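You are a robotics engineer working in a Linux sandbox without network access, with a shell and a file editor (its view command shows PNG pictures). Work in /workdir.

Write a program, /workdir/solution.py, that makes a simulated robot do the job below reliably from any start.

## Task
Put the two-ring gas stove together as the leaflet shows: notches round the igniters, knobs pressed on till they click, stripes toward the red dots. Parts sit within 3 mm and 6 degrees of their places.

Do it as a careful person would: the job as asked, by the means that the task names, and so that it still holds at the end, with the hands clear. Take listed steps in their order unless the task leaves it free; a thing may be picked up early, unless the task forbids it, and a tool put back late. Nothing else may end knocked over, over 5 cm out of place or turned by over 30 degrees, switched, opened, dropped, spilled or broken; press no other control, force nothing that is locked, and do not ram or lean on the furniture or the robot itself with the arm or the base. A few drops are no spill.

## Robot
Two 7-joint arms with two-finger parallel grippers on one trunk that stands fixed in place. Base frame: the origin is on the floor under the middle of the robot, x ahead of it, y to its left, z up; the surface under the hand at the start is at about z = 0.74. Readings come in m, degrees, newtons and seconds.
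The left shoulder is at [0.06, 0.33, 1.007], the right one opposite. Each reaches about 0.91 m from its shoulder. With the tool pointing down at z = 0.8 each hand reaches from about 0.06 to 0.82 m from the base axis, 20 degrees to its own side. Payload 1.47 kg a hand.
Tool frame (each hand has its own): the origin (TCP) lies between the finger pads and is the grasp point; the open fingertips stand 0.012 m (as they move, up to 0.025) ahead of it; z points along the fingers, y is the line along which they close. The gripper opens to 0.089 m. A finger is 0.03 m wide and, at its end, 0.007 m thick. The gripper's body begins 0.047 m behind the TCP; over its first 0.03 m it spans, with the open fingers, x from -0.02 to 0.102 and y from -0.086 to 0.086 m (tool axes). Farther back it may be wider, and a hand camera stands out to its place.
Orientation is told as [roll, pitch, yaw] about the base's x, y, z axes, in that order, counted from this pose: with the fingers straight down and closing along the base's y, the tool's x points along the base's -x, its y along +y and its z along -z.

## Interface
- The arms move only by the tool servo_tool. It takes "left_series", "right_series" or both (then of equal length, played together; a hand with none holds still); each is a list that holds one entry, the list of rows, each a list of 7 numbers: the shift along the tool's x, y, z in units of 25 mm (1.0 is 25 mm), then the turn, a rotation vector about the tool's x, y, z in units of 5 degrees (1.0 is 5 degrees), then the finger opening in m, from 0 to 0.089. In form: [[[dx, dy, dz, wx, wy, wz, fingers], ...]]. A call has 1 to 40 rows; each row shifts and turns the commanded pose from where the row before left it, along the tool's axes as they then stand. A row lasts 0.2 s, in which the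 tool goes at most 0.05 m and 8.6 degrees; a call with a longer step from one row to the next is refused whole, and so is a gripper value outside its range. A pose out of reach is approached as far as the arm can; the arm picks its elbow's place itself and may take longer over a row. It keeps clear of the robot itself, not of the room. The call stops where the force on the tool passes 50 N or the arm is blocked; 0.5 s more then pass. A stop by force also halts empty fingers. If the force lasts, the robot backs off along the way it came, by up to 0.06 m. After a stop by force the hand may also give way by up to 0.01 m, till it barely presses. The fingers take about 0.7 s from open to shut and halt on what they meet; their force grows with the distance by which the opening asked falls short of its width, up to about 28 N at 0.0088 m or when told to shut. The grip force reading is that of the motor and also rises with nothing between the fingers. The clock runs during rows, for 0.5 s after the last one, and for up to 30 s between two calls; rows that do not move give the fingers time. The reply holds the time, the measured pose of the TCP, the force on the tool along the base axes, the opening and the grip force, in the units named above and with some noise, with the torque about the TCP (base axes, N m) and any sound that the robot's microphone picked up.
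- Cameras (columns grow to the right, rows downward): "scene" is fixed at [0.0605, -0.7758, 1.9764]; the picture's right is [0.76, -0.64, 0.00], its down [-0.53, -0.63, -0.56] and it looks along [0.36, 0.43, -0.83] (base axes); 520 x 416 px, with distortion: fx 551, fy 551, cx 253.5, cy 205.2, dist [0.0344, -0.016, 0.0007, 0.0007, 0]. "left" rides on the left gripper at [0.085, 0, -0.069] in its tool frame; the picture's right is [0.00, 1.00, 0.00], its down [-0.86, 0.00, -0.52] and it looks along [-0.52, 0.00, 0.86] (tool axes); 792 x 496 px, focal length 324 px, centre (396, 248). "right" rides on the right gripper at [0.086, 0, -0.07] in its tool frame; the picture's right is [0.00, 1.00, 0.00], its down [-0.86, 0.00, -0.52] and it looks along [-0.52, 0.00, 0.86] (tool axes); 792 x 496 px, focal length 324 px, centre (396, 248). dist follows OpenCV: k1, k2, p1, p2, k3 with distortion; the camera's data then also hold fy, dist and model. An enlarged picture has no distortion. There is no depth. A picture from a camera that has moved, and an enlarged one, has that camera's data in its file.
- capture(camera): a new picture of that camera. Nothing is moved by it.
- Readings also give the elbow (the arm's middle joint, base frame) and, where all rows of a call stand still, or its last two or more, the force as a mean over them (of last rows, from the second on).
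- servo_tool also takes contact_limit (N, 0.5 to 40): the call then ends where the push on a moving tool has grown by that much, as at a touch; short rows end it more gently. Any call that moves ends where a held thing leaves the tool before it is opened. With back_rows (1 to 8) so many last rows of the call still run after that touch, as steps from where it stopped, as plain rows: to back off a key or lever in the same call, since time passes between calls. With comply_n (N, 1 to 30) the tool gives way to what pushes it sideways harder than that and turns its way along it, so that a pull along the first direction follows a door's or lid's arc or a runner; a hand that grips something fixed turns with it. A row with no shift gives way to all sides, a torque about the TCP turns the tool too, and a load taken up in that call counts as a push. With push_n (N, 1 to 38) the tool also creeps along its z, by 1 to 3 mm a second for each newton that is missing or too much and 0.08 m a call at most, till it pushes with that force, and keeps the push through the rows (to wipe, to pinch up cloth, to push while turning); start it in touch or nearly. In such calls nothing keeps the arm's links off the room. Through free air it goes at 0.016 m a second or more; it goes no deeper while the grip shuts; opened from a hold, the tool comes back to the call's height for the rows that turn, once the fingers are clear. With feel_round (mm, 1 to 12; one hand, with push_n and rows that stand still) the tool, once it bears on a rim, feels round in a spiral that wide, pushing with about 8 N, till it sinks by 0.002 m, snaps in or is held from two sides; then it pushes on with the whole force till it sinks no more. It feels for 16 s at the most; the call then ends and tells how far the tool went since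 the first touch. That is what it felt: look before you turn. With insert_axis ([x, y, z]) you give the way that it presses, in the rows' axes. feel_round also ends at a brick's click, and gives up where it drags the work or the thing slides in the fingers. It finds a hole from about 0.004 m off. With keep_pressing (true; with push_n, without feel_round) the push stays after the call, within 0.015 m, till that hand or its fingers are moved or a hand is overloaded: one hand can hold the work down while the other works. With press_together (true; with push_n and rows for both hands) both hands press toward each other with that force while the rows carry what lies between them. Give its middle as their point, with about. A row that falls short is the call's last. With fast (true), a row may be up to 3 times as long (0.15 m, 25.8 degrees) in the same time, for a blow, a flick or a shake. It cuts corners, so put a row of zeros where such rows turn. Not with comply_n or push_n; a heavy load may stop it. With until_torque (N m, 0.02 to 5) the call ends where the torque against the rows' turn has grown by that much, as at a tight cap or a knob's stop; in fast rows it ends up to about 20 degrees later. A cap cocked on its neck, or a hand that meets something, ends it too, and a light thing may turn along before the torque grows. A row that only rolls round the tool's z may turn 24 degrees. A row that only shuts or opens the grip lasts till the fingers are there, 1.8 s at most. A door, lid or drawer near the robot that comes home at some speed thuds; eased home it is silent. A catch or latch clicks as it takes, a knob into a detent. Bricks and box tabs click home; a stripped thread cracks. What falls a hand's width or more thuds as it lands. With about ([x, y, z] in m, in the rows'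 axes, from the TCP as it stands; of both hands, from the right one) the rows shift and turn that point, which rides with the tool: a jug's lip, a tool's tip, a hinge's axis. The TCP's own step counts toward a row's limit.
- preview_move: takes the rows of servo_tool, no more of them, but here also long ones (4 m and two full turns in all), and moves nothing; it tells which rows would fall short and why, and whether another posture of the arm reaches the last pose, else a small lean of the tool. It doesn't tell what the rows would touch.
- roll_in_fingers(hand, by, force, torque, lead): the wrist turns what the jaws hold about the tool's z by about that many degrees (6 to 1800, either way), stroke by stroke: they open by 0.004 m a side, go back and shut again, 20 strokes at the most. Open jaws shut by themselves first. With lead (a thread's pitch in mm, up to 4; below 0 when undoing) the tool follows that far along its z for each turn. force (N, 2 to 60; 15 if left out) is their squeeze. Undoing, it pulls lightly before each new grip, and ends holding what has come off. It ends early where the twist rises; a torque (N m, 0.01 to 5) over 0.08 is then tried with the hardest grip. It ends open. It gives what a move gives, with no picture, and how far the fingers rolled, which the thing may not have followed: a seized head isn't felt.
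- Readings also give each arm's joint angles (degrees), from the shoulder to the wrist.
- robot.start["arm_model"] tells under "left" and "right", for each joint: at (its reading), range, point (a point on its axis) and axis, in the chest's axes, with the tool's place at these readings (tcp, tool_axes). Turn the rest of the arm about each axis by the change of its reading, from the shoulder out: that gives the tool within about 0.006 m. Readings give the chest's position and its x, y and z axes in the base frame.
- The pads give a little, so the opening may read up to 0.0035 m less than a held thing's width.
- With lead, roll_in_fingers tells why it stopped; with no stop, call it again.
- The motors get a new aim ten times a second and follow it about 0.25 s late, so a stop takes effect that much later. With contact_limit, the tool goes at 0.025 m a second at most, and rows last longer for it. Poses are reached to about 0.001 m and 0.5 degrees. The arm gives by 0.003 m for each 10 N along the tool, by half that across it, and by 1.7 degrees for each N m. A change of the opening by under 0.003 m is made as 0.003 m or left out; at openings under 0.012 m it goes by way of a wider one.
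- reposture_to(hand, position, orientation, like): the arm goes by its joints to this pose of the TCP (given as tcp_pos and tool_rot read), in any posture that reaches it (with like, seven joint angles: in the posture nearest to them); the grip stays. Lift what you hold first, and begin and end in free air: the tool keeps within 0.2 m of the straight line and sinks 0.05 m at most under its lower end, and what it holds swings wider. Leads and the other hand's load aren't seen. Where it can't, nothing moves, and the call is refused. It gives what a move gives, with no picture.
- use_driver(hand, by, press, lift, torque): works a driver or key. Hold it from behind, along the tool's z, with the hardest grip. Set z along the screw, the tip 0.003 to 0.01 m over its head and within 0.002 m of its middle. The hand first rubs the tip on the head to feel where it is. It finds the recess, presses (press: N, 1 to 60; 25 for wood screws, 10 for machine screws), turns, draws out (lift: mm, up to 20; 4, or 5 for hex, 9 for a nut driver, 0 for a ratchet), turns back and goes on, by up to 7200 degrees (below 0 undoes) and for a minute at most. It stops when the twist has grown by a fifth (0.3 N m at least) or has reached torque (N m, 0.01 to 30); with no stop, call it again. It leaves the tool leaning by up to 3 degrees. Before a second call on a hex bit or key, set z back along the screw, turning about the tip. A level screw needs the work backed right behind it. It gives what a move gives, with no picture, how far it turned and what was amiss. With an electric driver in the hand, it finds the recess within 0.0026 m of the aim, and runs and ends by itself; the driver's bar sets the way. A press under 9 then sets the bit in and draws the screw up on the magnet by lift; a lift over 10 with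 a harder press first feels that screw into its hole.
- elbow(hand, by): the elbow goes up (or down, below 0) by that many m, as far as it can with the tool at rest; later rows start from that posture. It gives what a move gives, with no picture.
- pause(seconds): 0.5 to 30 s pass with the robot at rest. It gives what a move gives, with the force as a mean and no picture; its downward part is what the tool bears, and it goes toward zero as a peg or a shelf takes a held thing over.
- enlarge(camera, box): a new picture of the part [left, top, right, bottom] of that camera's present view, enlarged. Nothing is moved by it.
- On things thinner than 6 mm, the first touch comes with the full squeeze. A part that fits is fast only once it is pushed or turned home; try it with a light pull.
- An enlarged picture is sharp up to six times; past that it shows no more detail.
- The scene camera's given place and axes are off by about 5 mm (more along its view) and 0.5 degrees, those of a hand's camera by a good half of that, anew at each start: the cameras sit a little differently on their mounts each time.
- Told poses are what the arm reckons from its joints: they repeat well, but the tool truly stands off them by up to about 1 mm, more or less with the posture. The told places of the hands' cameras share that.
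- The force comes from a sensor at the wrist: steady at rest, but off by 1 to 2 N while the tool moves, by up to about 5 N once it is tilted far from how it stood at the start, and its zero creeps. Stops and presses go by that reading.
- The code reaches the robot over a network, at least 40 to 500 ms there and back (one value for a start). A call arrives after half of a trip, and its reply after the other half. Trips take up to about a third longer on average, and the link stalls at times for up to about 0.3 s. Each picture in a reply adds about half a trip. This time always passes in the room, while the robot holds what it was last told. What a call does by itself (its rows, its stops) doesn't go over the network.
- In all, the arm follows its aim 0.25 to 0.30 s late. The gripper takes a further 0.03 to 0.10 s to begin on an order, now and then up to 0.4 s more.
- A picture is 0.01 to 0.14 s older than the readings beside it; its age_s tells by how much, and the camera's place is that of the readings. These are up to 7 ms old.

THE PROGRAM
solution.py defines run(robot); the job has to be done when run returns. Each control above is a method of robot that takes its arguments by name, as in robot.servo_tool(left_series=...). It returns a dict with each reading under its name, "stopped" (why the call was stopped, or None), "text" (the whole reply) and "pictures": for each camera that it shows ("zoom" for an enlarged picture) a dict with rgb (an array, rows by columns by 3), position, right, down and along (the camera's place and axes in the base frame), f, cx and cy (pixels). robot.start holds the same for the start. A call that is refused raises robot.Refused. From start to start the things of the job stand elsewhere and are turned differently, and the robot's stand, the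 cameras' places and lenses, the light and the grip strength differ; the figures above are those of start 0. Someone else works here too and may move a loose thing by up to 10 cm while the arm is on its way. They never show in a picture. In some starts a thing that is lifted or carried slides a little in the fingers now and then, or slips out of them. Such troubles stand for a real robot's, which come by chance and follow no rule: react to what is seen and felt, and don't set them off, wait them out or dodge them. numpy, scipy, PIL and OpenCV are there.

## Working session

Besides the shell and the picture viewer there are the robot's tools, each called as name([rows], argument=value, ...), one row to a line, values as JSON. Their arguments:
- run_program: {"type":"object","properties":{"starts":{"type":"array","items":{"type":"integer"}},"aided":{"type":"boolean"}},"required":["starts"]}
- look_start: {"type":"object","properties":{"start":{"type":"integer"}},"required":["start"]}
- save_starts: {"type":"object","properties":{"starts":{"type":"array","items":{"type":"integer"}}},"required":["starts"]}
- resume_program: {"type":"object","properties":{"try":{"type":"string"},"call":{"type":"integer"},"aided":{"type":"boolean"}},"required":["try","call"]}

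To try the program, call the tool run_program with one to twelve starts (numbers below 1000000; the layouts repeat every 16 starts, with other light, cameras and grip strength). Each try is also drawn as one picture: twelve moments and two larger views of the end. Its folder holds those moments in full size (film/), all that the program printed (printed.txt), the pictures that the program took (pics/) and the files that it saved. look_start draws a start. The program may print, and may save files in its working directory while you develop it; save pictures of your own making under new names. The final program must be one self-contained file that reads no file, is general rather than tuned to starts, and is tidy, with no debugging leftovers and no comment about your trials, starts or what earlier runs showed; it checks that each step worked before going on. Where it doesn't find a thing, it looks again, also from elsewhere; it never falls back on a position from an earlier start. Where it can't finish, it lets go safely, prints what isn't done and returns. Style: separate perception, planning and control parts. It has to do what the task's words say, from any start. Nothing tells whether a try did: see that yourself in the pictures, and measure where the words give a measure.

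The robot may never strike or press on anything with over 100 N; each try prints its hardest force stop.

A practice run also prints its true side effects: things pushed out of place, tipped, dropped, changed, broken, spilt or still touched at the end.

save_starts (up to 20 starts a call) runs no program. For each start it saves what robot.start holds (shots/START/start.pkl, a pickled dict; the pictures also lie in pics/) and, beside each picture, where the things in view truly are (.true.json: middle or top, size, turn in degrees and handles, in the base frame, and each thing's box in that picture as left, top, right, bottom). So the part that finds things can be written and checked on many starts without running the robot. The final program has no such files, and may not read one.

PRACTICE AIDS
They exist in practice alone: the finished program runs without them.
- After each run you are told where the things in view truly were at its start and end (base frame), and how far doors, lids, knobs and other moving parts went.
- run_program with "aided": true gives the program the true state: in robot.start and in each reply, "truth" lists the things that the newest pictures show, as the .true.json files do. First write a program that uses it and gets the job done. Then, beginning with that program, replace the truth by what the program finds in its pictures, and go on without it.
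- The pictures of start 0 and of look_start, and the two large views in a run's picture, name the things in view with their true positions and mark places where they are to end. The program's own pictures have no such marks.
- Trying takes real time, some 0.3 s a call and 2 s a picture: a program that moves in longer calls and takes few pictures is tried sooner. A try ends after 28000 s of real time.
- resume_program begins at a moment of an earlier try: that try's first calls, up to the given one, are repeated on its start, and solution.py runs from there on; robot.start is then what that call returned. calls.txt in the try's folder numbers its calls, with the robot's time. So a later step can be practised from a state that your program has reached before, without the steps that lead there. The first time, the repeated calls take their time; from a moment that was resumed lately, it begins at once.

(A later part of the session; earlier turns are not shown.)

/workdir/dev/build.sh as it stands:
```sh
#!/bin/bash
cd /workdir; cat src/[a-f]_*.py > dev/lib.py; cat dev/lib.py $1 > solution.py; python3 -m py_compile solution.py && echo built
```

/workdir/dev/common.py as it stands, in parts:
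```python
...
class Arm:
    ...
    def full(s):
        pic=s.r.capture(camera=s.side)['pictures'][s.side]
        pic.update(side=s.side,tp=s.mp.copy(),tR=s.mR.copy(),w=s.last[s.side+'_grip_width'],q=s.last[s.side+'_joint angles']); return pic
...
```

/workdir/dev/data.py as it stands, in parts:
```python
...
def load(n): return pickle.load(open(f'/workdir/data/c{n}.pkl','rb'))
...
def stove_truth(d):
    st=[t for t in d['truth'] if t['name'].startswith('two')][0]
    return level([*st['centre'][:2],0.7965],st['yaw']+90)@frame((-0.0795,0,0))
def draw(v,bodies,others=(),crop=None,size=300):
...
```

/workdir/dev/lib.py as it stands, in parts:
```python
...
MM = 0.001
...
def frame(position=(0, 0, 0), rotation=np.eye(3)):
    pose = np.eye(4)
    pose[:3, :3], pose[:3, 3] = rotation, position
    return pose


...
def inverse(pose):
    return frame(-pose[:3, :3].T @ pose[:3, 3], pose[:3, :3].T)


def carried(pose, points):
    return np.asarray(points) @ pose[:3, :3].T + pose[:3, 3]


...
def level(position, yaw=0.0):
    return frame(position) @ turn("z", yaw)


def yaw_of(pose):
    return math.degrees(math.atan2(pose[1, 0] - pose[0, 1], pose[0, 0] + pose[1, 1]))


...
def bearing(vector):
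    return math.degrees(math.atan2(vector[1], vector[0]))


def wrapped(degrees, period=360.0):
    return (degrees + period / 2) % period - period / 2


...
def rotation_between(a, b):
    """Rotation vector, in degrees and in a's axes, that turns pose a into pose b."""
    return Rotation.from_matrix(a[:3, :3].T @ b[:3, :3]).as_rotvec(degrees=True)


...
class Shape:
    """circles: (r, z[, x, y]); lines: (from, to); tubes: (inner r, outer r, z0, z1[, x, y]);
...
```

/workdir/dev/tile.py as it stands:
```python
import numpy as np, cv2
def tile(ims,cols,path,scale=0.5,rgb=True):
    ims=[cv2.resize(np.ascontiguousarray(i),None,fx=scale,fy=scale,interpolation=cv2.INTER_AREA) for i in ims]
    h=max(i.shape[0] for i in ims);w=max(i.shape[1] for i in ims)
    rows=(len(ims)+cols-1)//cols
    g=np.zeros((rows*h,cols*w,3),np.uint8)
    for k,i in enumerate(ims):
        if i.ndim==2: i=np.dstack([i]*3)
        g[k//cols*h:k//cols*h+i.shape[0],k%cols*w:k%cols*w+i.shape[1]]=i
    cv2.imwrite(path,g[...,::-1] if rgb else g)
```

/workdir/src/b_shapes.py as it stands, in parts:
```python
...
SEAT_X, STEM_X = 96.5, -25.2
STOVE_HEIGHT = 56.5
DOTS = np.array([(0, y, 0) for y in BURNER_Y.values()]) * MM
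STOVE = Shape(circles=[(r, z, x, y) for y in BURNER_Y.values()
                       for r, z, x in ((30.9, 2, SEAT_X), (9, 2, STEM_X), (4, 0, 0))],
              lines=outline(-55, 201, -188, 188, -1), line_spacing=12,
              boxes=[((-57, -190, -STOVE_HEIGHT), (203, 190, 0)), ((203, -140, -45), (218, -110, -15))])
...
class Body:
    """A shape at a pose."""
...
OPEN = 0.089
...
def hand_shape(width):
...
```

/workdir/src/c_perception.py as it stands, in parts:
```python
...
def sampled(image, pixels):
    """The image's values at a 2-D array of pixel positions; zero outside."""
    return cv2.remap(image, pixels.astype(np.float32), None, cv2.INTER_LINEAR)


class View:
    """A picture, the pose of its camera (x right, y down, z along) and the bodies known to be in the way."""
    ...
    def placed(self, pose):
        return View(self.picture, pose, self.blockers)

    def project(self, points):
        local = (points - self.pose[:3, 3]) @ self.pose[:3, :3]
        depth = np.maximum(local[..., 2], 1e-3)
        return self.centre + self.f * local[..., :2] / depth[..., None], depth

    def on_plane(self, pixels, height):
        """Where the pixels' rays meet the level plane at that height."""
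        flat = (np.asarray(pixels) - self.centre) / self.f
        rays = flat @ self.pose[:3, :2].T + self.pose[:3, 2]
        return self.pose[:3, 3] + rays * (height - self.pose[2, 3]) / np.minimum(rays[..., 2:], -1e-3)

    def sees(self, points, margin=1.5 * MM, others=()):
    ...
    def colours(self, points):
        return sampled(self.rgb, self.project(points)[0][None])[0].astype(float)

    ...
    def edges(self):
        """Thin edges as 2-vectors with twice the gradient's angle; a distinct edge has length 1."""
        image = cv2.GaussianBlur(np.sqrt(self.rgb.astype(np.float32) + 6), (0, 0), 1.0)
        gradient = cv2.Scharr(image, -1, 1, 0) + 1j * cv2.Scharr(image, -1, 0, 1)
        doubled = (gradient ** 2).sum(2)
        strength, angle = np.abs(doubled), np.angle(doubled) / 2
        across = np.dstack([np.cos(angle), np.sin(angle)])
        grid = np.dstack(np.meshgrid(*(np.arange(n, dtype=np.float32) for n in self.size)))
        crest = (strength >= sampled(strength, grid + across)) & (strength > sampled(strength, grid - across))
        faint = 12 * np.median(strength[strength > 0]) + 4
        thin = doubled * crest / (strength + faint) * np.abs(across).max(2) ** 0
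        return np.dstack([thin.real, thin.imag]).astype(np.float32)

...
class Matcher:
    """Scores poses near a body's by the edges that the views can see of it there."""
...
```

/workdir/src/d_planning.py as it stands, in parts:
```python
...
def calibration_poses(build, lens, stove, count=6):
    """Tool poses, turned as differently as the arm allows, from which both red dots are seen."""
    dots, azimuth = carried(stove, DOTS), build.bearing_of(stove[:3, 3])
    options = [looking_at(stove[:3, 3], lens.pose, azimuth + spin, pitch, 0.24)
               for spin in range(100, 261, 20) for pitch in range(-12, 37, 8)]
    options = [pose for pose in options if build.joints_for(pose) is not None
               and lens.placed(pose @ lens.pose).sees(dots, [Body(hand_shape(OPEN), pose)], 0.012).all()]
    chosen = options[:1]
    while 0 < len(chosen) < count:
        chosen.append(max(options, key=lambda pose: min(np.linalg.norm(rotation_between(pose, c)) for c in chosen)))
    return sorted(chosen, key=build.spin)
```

View /tmp/t.png

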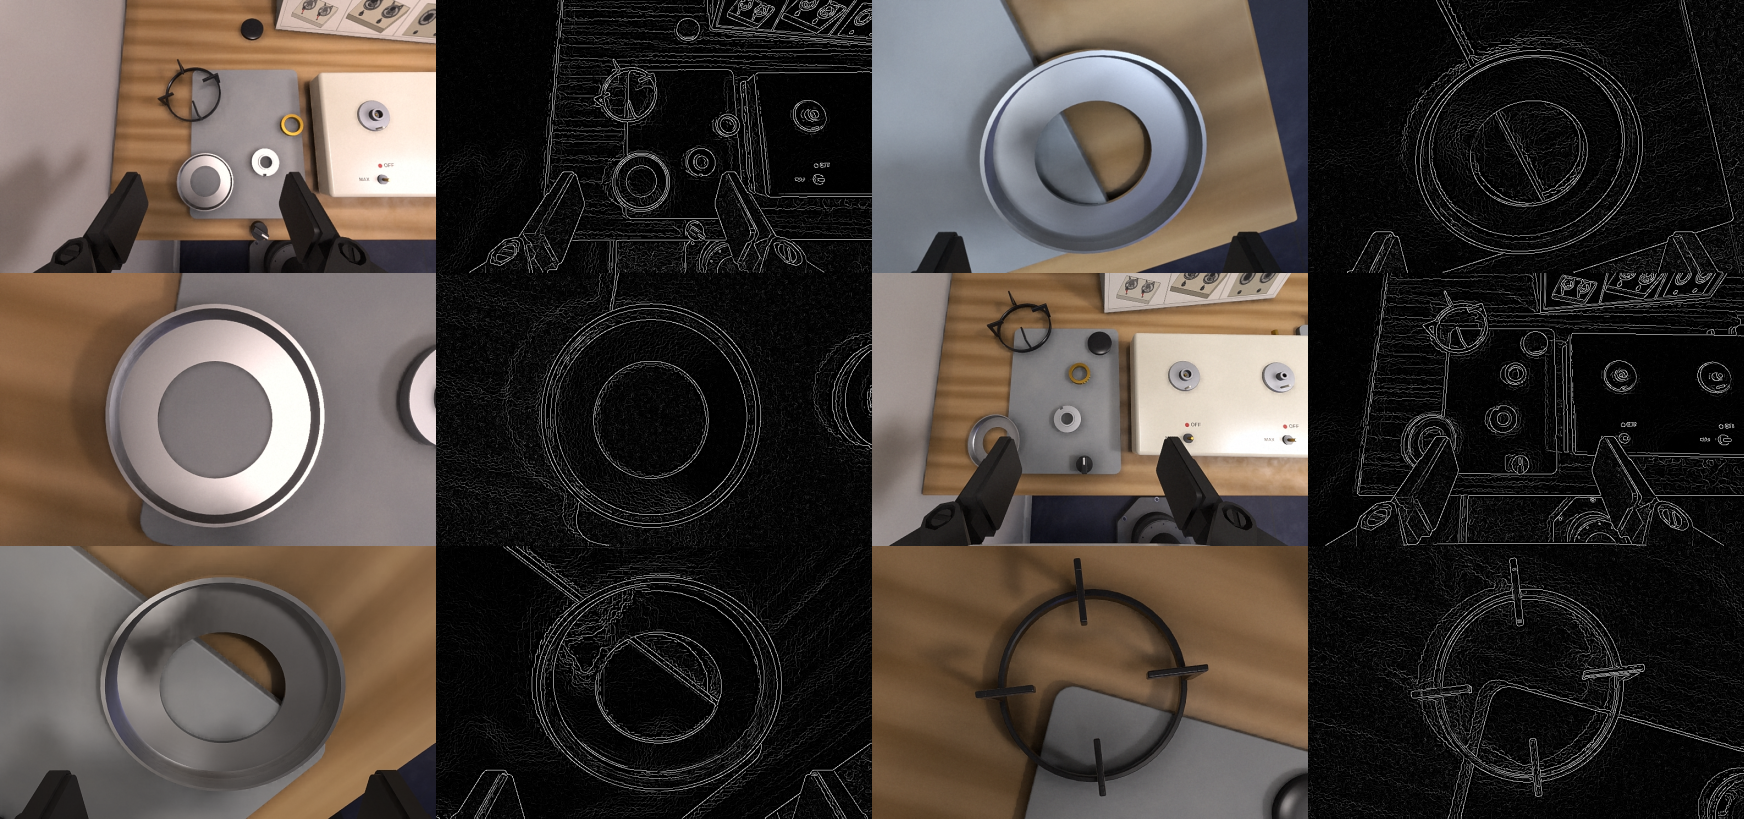

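```bash
cd /workdir && sed -n 1,30p dev/ba.py && python3 - <<'E'
p='src/c_perception.py'
s=open(p).read()
a=s.index("        crest = (strength"); b=s.index("        return np.dstack([thin.real")
s=s[:a]+'''        ahead, behind, *flanks = (sampled(strength, grid + across * step) for step in (1, -1, 3, -3))
        sharpness = np.maximum(np.sqrt(strength) - np.sqrt(np.minimum(*flanks)), 0) ** 2
        faint = 6 * np.median(strength[strength > 0]) + 4
        thin = np.exp(2j * angle) * ((strength >= ahead) & (strength > behind)) * sharpness / (sharpness + faint)
'''+s[b:]
s+='''# ---- the stove, and the cameras' places on their mounts

def red_dots(view):
    """Middles, in pixels, of the small solid red spots in a picture."""
    rgb = view.rgb.astype(np.float32)
    redness = (rgb[..., 0] - rgb[..., 1]) / (rgb[..., 0] + rgb[..., 1] + 20)
    red = (redness > 0.2) & (rgb[..., 2] > 0.72 * rgb[..., 1])
    _, _, boxes, middles = cv2.connectedComponentsWithStats(red.astype(np.uint8))
    dots = []
    for (x, y, width, height, area), middle in zip(boxes[1:], middles[1:]):
        patch = redness[max(y - 3, 0):y + height + 3, max(x - 3, 0):x + width + 3]
        if 8 < area < 900 and area > 0.5 * width * height and patch.shape == (height + 6, width + 6):
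            ground = np.median(np.r_[patch[0], patch[-1], patch[:, 0], patch[:, -1]])
            cover = np.clip(((patch - ground) / (np.percentile(patch, 95) - ground + 1e-6) - 0.2) / 0.6, 0, 1)
            moments = cv2.moments(cover)
            if ground < 0.12 and moments["m00"] > 0:
                dots.append((x - 3 + moments["m10"] / moments["m00"], y - 3 + moments["m01"] / moments["m00"]))
    return np.array(dots).reshape(-1, 2)


def find_stove(views):
    """The stove's pose, from a pair of red dots round which its outline shows; None if there is none."""
    best, best_score = None, 0.3
    for view in views:
        eye = view.pose[:3, 3]
        for pair in itertools.permutations(view.on_plane(red_dots(view), eye[2] - 1), 2):
            large, small = eye + (pair - eye) * math.dist(*DOTS) / max(math.dist(*pair), MM)
            if abs(large[2] - STOVE_HEIGHT * MM - ROUGH_TABLE_HEIGHT) < 0.06:
                pose = level((large + small) / 2, bearing(large - small) - 90)
                score = Matcher(Body(STOVE, pose), [view])(pose[None], 2 * MM)[0]
                if score > best_score:
                    best, best_score = pose, score
    return best


def calibrated(views, mount, stove):
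    """The camera's true place on the hand and the stove's pose, from views of the red dots.
    Also the largest miss that is left, in pixels."""
    sightings = []
    for view in views:
        found = red_dots(view)
        for dot, expected in zip(DOTS, view.project(carried(stove, DOTS))[0]):
            gaps = np.linalg.norm(found - expected, axis=1)
            if len(found) and gaps.min() < 30:
                sightings.append((view, dot, found[gaps.argmin()]))

    def changed(values):
        shift = frame(values[:3] * MM, Rotation.from_rotvec(values[3:6], degrees=True).as_matrix())
        return shift, stove @ level(values[6:9] * MM, values[9])

    def misses(values):
        shift, pose = changed(values)
        pixels = [view.placed(view.pose @ shift).project(carried(pose, dot))[0] - seen for view, dot, seen in sightings]
        return np.r_[np.ravel(pixels) / 0.3, values[:3] / 3, values[3:6] / 0.4, values[6:] / 10]

    values = least_squares(misses, np.zeros(10), loss="soft_l1").x
    shift, pose = changed(values)
    worst = 0.3 * np.abs(misses(values)[:-10]).max() if len(sightings) >= 8 else np.inf
    return mount @ shift, pose, worst


'''
open(p,'w').write(s)
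p='src/b_shapes.py'
s=open(p).read()
s=s.replace('STOVE_HEIGHT = 56.5\n','STOVE_HEIGHT = 56.5\nROUGH_TABLE_HEIGHT = 0.74\n')
open(p,'w').write(s)
p='src/d_planning.py'
s=open(p).read()
s=s.replace("lens.placed(pose @ lens.pose).sees(dots, [Body(hand_shape(OPEN), pose)], 0.012).all()","View(lens.picture, pose @ lens.pose, [Body(hand_shape(OPEN), pose)]).sees(dots, 0.012).all()")
open(p,'w').write(s)
E
dev/build.sh && cat > dev/t_stove.py <<'E'
import sys; sys.path.insert(0,'dev')
from data import *
out={}
for n in range(16,32):
    d=load(n); T=stove_truth(d); t=time.time()
    vs=[view(e,d['mount']) for e in d['survey']]
    S=find_stove(vs); t=time.time()-t
    line=f"{n} dots {[len(red_dots(v)) for v in vs]} err {(S[:3,3]-T[:3,3])*1e3} {wrapped(yaw_of(S)-yaw_of(T)):.1f} sc {[round(Matcher(Body(STOVE,S),[v])(S[None],2*MM)[0],2) for v in (vs[2],vs[5])]} {t:.1f}s"
    out[n]={}
    for s in ('left','right'):
        m,P,w=calibrated([view(e,d['mount']) for e in d['calib'] if e['side']==s],d['mount'][s],S)
        out[n][s]=m; out[n]['stove'+s]=P
        D=inverse(d['mount'][s])@m
        line+=f"\n    {s} mount {D[:3,3]*1e3} {rotation_between(np.eye(4),D)} stove {(P[:3,3]-T[:3,3])*1e3} {wrapped(yaw_of(P)-yaw_of(T)):.2f} worst {w:.2f}"
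    print(line.replace('np.float64',''))
pickle.dump(out,open('data/mounts.pkl','wb'))
E
python3 dev/t_stove.py
```

```text
import pickle,sys,numpy as np,cv2
from scipy.optimize import least_squares
from scipy.spatial.transform import Rotation as Rot
def dot_px(p):
    a=p['rgb'].astype(np.float32)
    red=(a[...,0]-(a[...,1]+a[...,2])/2)/(a.sum(2)/3+10)
    m=((red>0.55)&(a[...,1]<a[...,0]*0.55)&(np.abs(a[...,1]-a[...,2])<0.2*a[...,0])).astype(np.uint8)
    n,l,st,ce=cv2.connectedComponentsWithStats(m)
    k=1+np.argmax(st[1:,4]); return ce[k],st[k,4]
def corrected(p,d,off=0.5):
    A=np.stack([p['right'],p['down'],p['along']],1); u,s,vt=np.linalg.svd(A); A=u@vt
    return p['position']+A@d[:3],A@Rot.from_rotvec(d[3:6]).as_matrix()
def pr(p,d,P,off=-0.5,fs=1):
    c,A=corrected(p,d); q=(P-c)@A
    return np.array([p['cx']+off+p['f']*fs*q[...,0]/q[...,2],p['cy']+off+p['f']*fs*q[...,1]/q[...,2]]).T,q[...,2]
def solve(V,U,P0,freef=False):
    def res(x):
        r=[]
        for p,u in zip(V,U):
            v,z=pr(p,x[3:9],x[:3],fs=1+x[9]*freef); r+=list((v-u)*z/p['f']*1000)
        return np.r_[r,x[3:6]/0.004*.3,x[6:9]/0.007*.3,x[9]]
    s=least_squares(res,np.r_[P0,np.zeros(7)],x_scale=1e-3)
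    return s
if __name__=='__main__':
    np.set_printoptions(precision=2,suppress=True,linewidth=170)
    o=pickle.load(open('runs/007_start10/calib.pkl','rb'))
    for side,sg in (('left',1),('right',-1)):
        V=o[side+'dot']; U=[dot_px(p)[0] for p in V]
        print([ (p['tR'].T@(p['position']-p['tp'])*1000).round(1) for p in V[:3]])
        for sel,ff in ((range(12),0),(range(12),1),([0,1,2,3,4,11],0),([1,3,5,7,9],0),([5,6,7,8,9,10],0)):
built
16 dots [1, 1, 2, 2, 1, 2] err [ 1.87  2.23 -1.1 ] 0.0 sc [(0.58), (0.71)] 0.2s
    left mount [ 1.11 -1.   -6.25] [-0.22 -0.06 -0.05] stove [1.37 0.93 0.58] 0.03 worst 0.87
    right mount [ 1.5   0.42 -1.03] [-0.07 -0.14 -0.17] stove [ 0.84  0.96 -0.46] 0.04 worst 0.80
17 dots [1, 2, 2, 1, 1, 2] err [-2.38  2.37 -0.61] -0.1 sc [(0.71), (0.19)] 0.1s
    left mount [ 2.66 -0.46 -0.51] [ 0.49  0.03 -0.22] stove [ 0.67 -0.33  0.73] 0.15 worst 0.46
    right mount [-2.15 -3.54 -5.52] [ 0.31 -0.12 -0.12] stove [ 0.64 -0.23 -0.07] 0.18 worst 0.55
18 dots [1, 1, 2, 1, 1, 2] err [-4.52 -2.15  0.08] 0.1 sc [(0.69), (0.24)] 0.1s
    left mount [-1.18 -2.73  0.03] [ 0.66  0.07 -0.7 ] stove [2.5  0.23 0.57] 0.90 worst 0.85
    right mount [ 0.85  3.15 -1.85] [ 0.02 -0.73  0.05] stove [ 1.68  0.12 -0.09] -0.29 worst 0.91
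19 dots [1, 1, 2, 2, 1, 2] err [ 1.42  2.61 -5.25] -0.1 sc [(0.69), (0.5)] 0.2s
    left mount [ 2.31 -1.05 -4.59] [-0.28  0.01 -0.01] stove [ 0.39  0.12 -0.34] -0.08 worst 0.28
    right mount [ 0.4  -0.96  2.02] [ 0.21  0.05 -0.11] stove [ 1.02  0.02 -0.03] 0.00 worst 0.65
20 dots [2, 2, 2, 0, 2, 1] err [-2.35 -3.6   4.55] 0.0 sc [(0.65), (0.38)] 0.2s
    left mount [-2.18 -1.81  5.19] [-0.17  0.08 -0.4 ] stove [-0.51 -1.37 -0.29] 0.38 worst 0.76
    right mount [1.89 3.14 1.65] [ 0.23  0.03 -0.05] stove [-0.06 -2.01 -0.18] 0.16 worst 0.87
21 dots [2, 2, 2, 1, 0, 2] err [-1.03 -0.09 -1.19] -0.1 sc [(0.65), (0.33)] 0.2s
    left mount [0.26 0.35 1.02] [ 0.36 -0.07  0.28] stove [ 1.25 -0.09 -0.27] -0.41 worst 0.87
    right mount [ 1.04 -0.36  4.91] [-0.28 -0.12  0.15] stove [ 1.32 -0.3  -0.96] 0.09 worst 0.61
22 dots [2, 2, 2, 1, 1, 2] err [ 3.64 -1.11  4.54] -0.1 sc [(0.66), (0.22)] 0.3s
    left mount [-1.36  4.45  3.27] [ 0.11 -0.21  0.24] stove [ 1.42  0.82 -0.65] -0.33 worst 0.66
    right mount [-1.81  0.07 -2.88] [-0.03  0.08 -0.24] stove [ 1.75  0.08 -0.41] 0.27 worst 0.41
23 dots [1, 1, 2, 1, 1, 2] err [ 2.5  -1.67 -0.25] 0.4 sc [(0.35), (0.68)] 0.1s
    left mount [-1.92 -3.47  0.02] [-0.31  0.04 -0.18] stove [ 0.85  0.35 -0.54] 0.35 worst 0.82
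    right mount [-0.22 -0.03  0.71] [-0.1  -0.16  0.06] stove [ 1.68  0.05 -0.13] 0.32 worst 0.49
24 dots [2, 4, 2, 1, 1, 2] err [3.18 0.77 0.61] 0.0 sc [(0.66), (0.56)] 0.2s
    left mount [0.84 2.75 2.41] [ 0.09  0.24 -0.35] stove [ 0.77 -1.4  -1.54] 0.29 worst 0.72
    right mount [-1.77 -0.21  3.34] [-0.23 -0.02  0.1 ] stove [ 0.28 -0.39  0.63] 0.08 worst 0.55
25 dots [1, 2, 2, 1, 4, 2] err [ 3.85  3.22 -3.32] -0.2 sc [(0.56), (0.75)] 0.2s
    left mount [ 2.09 -2.25 -2.76] [-0.07  0.06  0.04] stove [1.5  0.76 0.13] 0.03 worst 0.79
    right mount [ 2.97  1.85 -2.67] [ 0.14 -0.06 -0.23] stove [ 1.64  0.26 -0.47] 0.02 worst 0.45
26 dots [2, 2, 1, 1, 3, 2] err [ 1.22 -0.12  1.25] -0.0 sc [(0.57), (0.73)] 0.2s
    left mount [-1.93 -1.03 -2.03] [ 0.43 -0.12  0.4 ] stove [ 1.7   0.47 -1.08] 0.07 worst 0.69
    right mount [-0.56 -2.27  1.55] [-0.38  0.   -0.37] stove [ 1.08  0.88 -0.17] 0.42 worst 0.89
27 dots [1, 1, 2, 2, 1, 2] err [-2.7  -0.42 -1.42] -0.1 sc [(0.74), (0.28)] 0.2s
    left mount [ 0.93 -3.49 -0.27] [-0.13 -0.35 -0.13] stove [0.38 0.53 0.18] 0.02 worst 1.03
    right mount [ 0.36  0.85 -0.55] [-0.26  0.09 -0.21] stove [0.75 0.23 0.22] 0.16 worst 0.57
28 dots [2, 1, 2, 1, 1, 2] err [ 0.49  3.3  -0.18] -0.0 sc [(0.68), (0.2)] 0.2s
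    left mount [2.51 1.35 0.43] [ 0.39  0.05 -0.65] stove [ 2.36  0.66 -0.74] 0.58 worst 0.87
    right mount [-3.18 -0.51 -2.28] [-0.23 -0.23  0.17] stove [ 1.4   0.44 -0.37] -0.15 worst 0.62
29 dots [1, 1, 2, 1, 1, 2] err [ 1.67 -2.33  0.77] 0.4 sc [(0.72), (0.2)] 0.1s
    left mount [-2.37 -0.91  1.3 ] [-0.08  0.01  0.1 ] stove [ 1.87  0.25 -1.34] 0.29 worst 1.86
    right mount [ 3.1  -0.91  6.13] [-0.11  0.12 -0.16] stove [2.09 0.08 0.08] 0.03 worst 1.82
30 dots [2, 1, 2, 1, 3, 2] err [ 1.22 -0.96 -1.45] 0.1 sc [(0.71), (0.62)] 0.2s
    left mount [-0.69  0.85 -0.03] [ 0.21 -0.05 -0.01] stove [ 0.94  0.03 -0.51] 0.08 worst 0.34
    right mount [-0.64 -0.49  1.35] [ 0.08 -0.11  0.31] stove [ 1.02 -0.04 -0.87] -0.07 worst 0.33
31 dots [2, 2, 2, 1, 1, 2] err [5.5  3.73 4.78] 0.4 sc [(0.55), (0.05)] 0.2s
    left mount [3.89 3.14 2.86] [ 0.02 -0.08  0.06] stove [ 1.44  0.17 -0.15] 0.29 worst 0.76
    right mount [-1.31 -3.36 -0.42] [ 0.02 -0.08  0.22] stove [ 1.27  0.2  -0.45] 0.03 worst 1.01
```

```bash
cd /workdir && cat > /tmp/c.py <<'E'
import sys; sys.path.insert(0,'dev')
from data import *
def cal(views,stove,free,dots=DOTS):
    S=[]
    for k,v in enumerate(views):
        f=red_dots(v)
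        for dot,ex in zip(dots,v.project(carried(stove,dots))[0]):
            g=np.linalg.norm(f-ex,axis=1)
            if len(f) and g.min()<30: S.append((v,dot,f[g.argmin()],k))
    def mis(x):
        sh=frame(x[:3]*MM,Rotation.from_rotvec(x[3:6],degrees=True).as_matrix()); P=stove@level(x[6:9]*MM,x[9]); r=[]
        for v,dot,seen,k in S:
            p,dep=v.placed(v.pose@sh).project(carried(P,dot*(1+x[10]/186*free[0]))); p=v.centre+(p-v.centre)*(1+x[11]/100*free[1])
            r.append((p-seen)*dep/v.f*1e3)
        return np.r_[np.ravel(r)/0.3,x[:3]/3,x[3:6]/0.3,x[6:]/10]
    x=least_squares(mis,np.zeros(12),loss='soft_l1').x
    return x,mis(x)[:-12].reshape(-1,2)*0.3,[s[3] for s in S]
A=[]
for n in range(16,32):
    d=load(n); T=stove_truth(d)
    for s in ('left','right'):
        vs=[view(e,d['mount']) for e in d['calib']+d['survey'] if e['side']==s]
        x,r,k=cal(vs,T,(1,1)); x0,r0,k=cal(vs,T,(0,0)); A.append(np.r_[x,x0,r.std(),r0.std()])
        if n in(29,18): print(n,s,x,'\n',x0,'\n',np.c_[k,r0].T, [e['picture'].get('age_s') for e in d['calib'] if e['side']==s])
A=np.array(A); print(A.mean(0)); print(A.std(0))
E
python3 /tmp/c.py
```

```text
18 left [ 0.55 -4.52  1.19  0.29 -0.5  -0.03  2.61  0.3   0.56  0.07  0.47 -0.78] 
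 [-0.33 -4.41  0.1   0.34 -0.29 -0.    2.59  0.22  0.4   0.1   0.    0.  ] 
 [[ 0.    0.    1.    1.    2.    2.    3.    3.    4.    4.    5.    5.    6.    7.    8.    8.  ]
 [ 0.35  0.56 -0.15 -0.43 -0.08  0.18  0.03  0.27 -0.36 -0.42  0.24  0.13 -0.16  0.6  -0.25 -0.27]
 [-0.17 -0.09 -0.07  0.52  0.15  0.24 -0.23 -0.1  -0.16 -0.31  0.46  0.8   0.01  0.71 -0.34 -0.51]] [0.027, 0.038, 0.038, 0.02, 0.028, 0.036]
18 right [-0.89  2.68 -1.88 -0.09 -0.29 -0.12  1.72  0.1   0.01 -0.07 -0.26  0.1 ] 
 [-1.23  2.83 -1.99 -0.08 -0.22 -0.12  1.72  0.08  0.06 -0.05  0.    0.  ] 
 [[ 0.    0.    1.    1.    2.    2.    3.    3.    4.    4.    5.    5.    6.    7.    8.    8.  ]
 [-0.01 -0.21  0.51  0.31 -0.05  0.21 -0.63 -0.51  0.85  0.37 -0.37 -0.37  0.29  0.04 -0.08 -0.11]
 [-0.03 -0.56  0.38  0.31 -0.36  0.04 -0.39 -0.05  0.08 -0.25  0.23  0.18 -0.37  0.76  0.18 -0.1 ]] [0.039, 0.043, 0.043, 0.022, 0.027, 0.027]
29 left [-1.91 -1.15  1.98 -0.11 -0.13  0.23  1.87  0.28 -1.22  0.13 -0.71  0.05] 
 [-1.17 -0.71  1.26 -0.06 -0.3   0.21  1.85  0.31 -1.21  0.11  0.    0.  ] 
 [[ 0.    0.    1.    1.    2.    2.    3.    3.    4.    4.    5.    5.    6.    7.    8.    8.  ]
 [-0.08  0.22  0.11 -0.09  0.06 -0.53 -0.01  0.18 -0.06  0.07 -0.03 -0.09 -0.29 -0.23  0.22  0.45]
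 [ 0.01 -0.23 -0.11 -0.    0.84  1.   -0.52 -0.4  -0.04  0.07  0.06 -0.03 -0.15  0.12  0.04  0.13]] [0.029, 0.052, 0.049, 0.024, 0.033, 0.039]
29 right [ 2.83 -0.51  5.51  0.02  0.14 -0.02  2.09  0.13 -0.15 -0.11 -0.41  0.65] 
 [ 1.92 -0.31  6.28  0.03  0.35  0.01  2.11  0.07 -0.02 -0.09  0.    0.  ] 
 [[ 0.    0.    1.    1.    2.    2.    3.    3.    4.    4.    5.    5.    6.    7.    8.    8.  ]
 [ 0.01 -0.17 -0.4  -0.    0.67  0.04  0.55 -0.1   0.4   0.37 -0.9  -0.55 -0.01  0.08 -0.16  0.06]
 [ 0.23  0.07  0.09 -0.11  0.31  0.3  -0.1  -0.07 -0.02 -0.07 -1.13 -0.01  0.23 -0.27  0.02 -0.14]] [0.026, 0.046, 0.043, 0.039, 0.055, 0.036]
[ 0.03 -0.54  0.44 -0.03 -0.04  0.01  1.32  0.16 -0.25  0.05 -0.08 -0.11 -0.07 -0.5   0.09 -0.03 -0.01  0.01  1.32  0.15 -0.28  0.05  0.    0.    0.22  0.23]
[1.84 2.04 2.29 0.21 0.15 0.15 0.57 0.47 0.54 0.09 0.34 0.53 1.76 1.95 2.9  0.21 0.17 0.16 0.56 0.47 0.53 0.09 0.   0.   0.09 0.09]
```

```bash
cd /workdir && python3 - <<'E'
p='src/c_perception.py'
s=open(p).read()
a=s.index("    def misses(values):"); b=s.index("    return mount @ shift")
s=s[:a]+'''    def misses(values):
        shift, pose = changed(values)
        gaps = []
        for view, dot, seen in sightings:
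            pixel, depth = view.placed(view.pose @ shift).project(carried(pose, dot))
            gaps.extend((pixel - seen) * depth / view.f / MM)
        return np.r_[np.array(gaps) / 0.35, values[:3] / 2.5, values[3:6] / 0.25, values[6:] / 20]

    values = least_squares(misses, np.zeros(10), loss="soft_l1", f_scale=2).x
    shift, pose = changed(values)
    worst = 0.35 * MM * misses(values)[:-10].std() if len(sightings) >= 8 else np.inf
'''+s[b:]
s=s.replace("Also the largest miss that is left, in pixels.","Also the mean miss that is left.").replace("worst","miss")
open(p,'w').write(s)
E
sed -i 's/for e in d\[.calib.\] if/for e in d["calib"]+d["survey"] if/; s/worst {w:.2f}/miss {w*1e3:.2f}/' dev/t_stove.py; dev/build.sh; python3 dev/t_stove.py | grep -c miss
cat >> dev/data.py <<'E'
MOUNTS=pickle.load(open('/workdir/data/mounts.pkl','rb'))
NAMES={'drip dish':'dish','large burner head':'large head','small burner head':'small head','large flame ring':'large ring','small flame ring':'small ring','large burner lid':'large lid','small burner lid':'small lid','round pan support':'support','stove knob':'knob'}
def parts_of(ts): return [t for t in ts if t['name'] in NAMES]
def foot(t): return np.array(t['centre'])-[0,0,t['size'][2]/2]
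E
cat > /tmp/c.py <<'E'
import sys; sys.path.insert(0,'dev')
from data import *
face={'dish':(42,1.4),'large head':(22,12),'small head':(17.5,12),'large ring':(20.3,11),'small ring':(15.4,11),'large lid':(20,8),'small lid':(16,8),'support':(61.7,7),'knob':(13,13)}
rows={k:[] for k in face}; chips={k:[] for k in face}
a=np.linspace(0,2*np.pi,32,endpoint=False)
for n in range(16,32):
    d=load(n)
    for e in d['survey']+[c['wide'] for c in d['close']]:
        v=view(e,MOUNTS[n])
        for t in parts_of(e['truth']):
            k=NAMES[t['name']]; r,z=face[k]; P=foot(t)+np.c_[r*np.cos(a),r*np.sin(a),z+0*a]*MM
            if not v.sees(P,0.01).all() or v.project(P)[1].max()>0.5: continue
            if not v.sees(P,others=[Body(STOVE,stove_truth(d))]).all(): continue
            c=np.median(v.colours(P),0); ref=np.percentile(v.rgb.mean(2),80)
            rows[k].append((c.mean()/ref,(c[0]-c[2])/(c[0]+c[2]+10),(c[1]-c[2])/(c[1]+c[2]+10),c.mean()))
            chips[k].append((c.mean()/ref,draw(v,[],crop=Body(Shape(circles=[(t['size'][0]*500,0)]),frame(t['centre'])),size=70)))
for k,r in rows.items(): r=np.array(r); print(k,len(r),*[np.percentile(r[:,i],[0,3,50,97,100]) for i in range(3)])
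ims=[]
for k,c in chips.items():
    c=sorted(c,key=lambda x:x[0]); idx=[0,1,2]+list(np.linspace(3,len(c)-7,13).astype(int))+list(range(len(c)-6,len(c))); ims+=[c[i][1] for i in idx]
tile(ims,22,'/tmp/t.png',1)
E
python3 /tmp/c.py
```

```text
built
32
dish 97 [0.59 0.64 1.19 1.6  1.75] [-0.08 -0.07  0.02  0.07  0.07] [-0.06 -0.05  0.    0.04  0.05]
large head 74 [0.42 0.48 0.92 1.58 1.61] [-0.06 -0.06  0.01  0.06  0.07] [-0.05 -0.04  0.    0.04  0.04]
small head 66 [0.61 0.66 1.14 1.44 1.47] [-0.08 -0.07 -0.    0.05  0.07] [-0.06 -0.05 -0.01  0.03  0.04]
large ring 71 [0.39 0.39 0.58 1.35 1.53] [0.06 0.21 0.55 0.63 0.64] [0.06 0.2  0.45 0.53 0.54]
small ring 63 [0.5  0.54 0.66 1.16 1.19] [0.05 0.08 0.48 0.58 0.64] [0.05 0.08 0.39 0.47 0.52]
large lid 54 [0.14 0.15 0.21 0.52 0.56] [-0.07 -0.05  0.01  0.06  0.07] [-0.07 -0.05 -0.01  0.03  0.03]
small lid 61 [0.2  0.21 0.26 0.4  0.44] [-0.08 -0.08 -0.01  0.05  0.07] [-0.08 -0.07 -0.02  0.02  0.03]
support 79 [0.15 0.15 0.23 0.46 0.68] [-0.06 -0.05  0.04  0.17  0.25] [-0.06 -0.05  0.    0.09  0.14]
knob 103 [0.06 0.11 0.29 0.94 0.99] [-0.12 -0.09  0.01  0.08  0.09] [-0.11 -0.08 -0.01  0.03  0.06]
```

View /tmp/t.png

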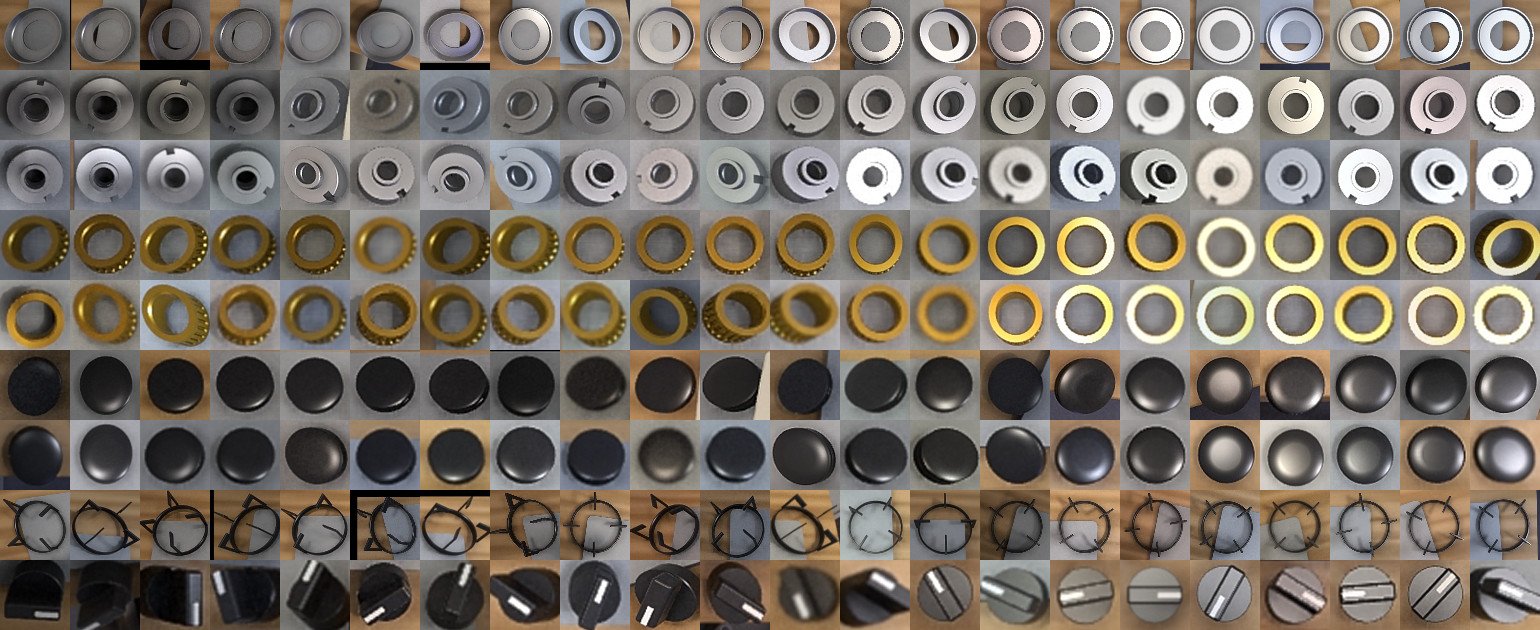

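```bash
cd /workdir && cat > /tmp/c.py <<'E'
import sys; sys.path.insert(0,'dev')
from data import *
ims=[]
CELL=0.003
xs,ys=np.arange(0.15,1.25,CELL),np.arange(-0.85,0.85,CELL)
for n in range(16,32):
    d=load(n); print([ (t['centre'],t['size'],t['yaw']) for t in d['truth'] if 'leaf' in t['name']][:1])
    G=np.dstack([*np.meshgrid(xs,ys,indexing='ij'),np.full((len(xs),len(ys)),0.746)])
    tot=0;cnt=0
    for e in d['survey']:
        v=view(e,MOUNTS[n]); px,dep=v.project(G)
        rgb=cv2.GaussianBlur(v.rgb.astype(np.float32),(0,0),1)
        ch=(rgb[...,0]-rgb[...,2])/(rgb[...,0]+rgb[...,2]+10)
        seen=v.sees(G.reshape(-1,3),0.004).reshape(G.shape[:2])&(px[...,1]<400)
        tot=tot+sampled(ch,px)*seen; cnt=cnt+seen
    m=tot/np.maximum(cnt,1)
    im=cv2.applyColorMap(np.clip((m+0.1)*400,0,255).astype(np.uint8),cv2.COLORMAP_JET)[...,::-1]*(cnt>0)[...,None]
    ims.append(im[::-1,::-1].astype(np.uint8))
tile(ims,4,'/tmp/t.png',0.7)
E
python3 /tmp/c.py | head -5
```

```text
[([0.915, -0.022, 0.873], [0.42, 0.193, 0.265], -95.0)]
[([0.953, 0.036, 0.873], [0.42, 0.193, 0.265], -96.0)]
[([1.006, -0.035, 0.873], [0.42, 0.193, 0.265], -82.0)]
[([0.939, -0.086, 0.873], [0.42, 0.193, 0.265], -86.0)]
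[([0.858, 0.037, 0.873], [0.42, 0.193, 0.265], -93.0)]
```

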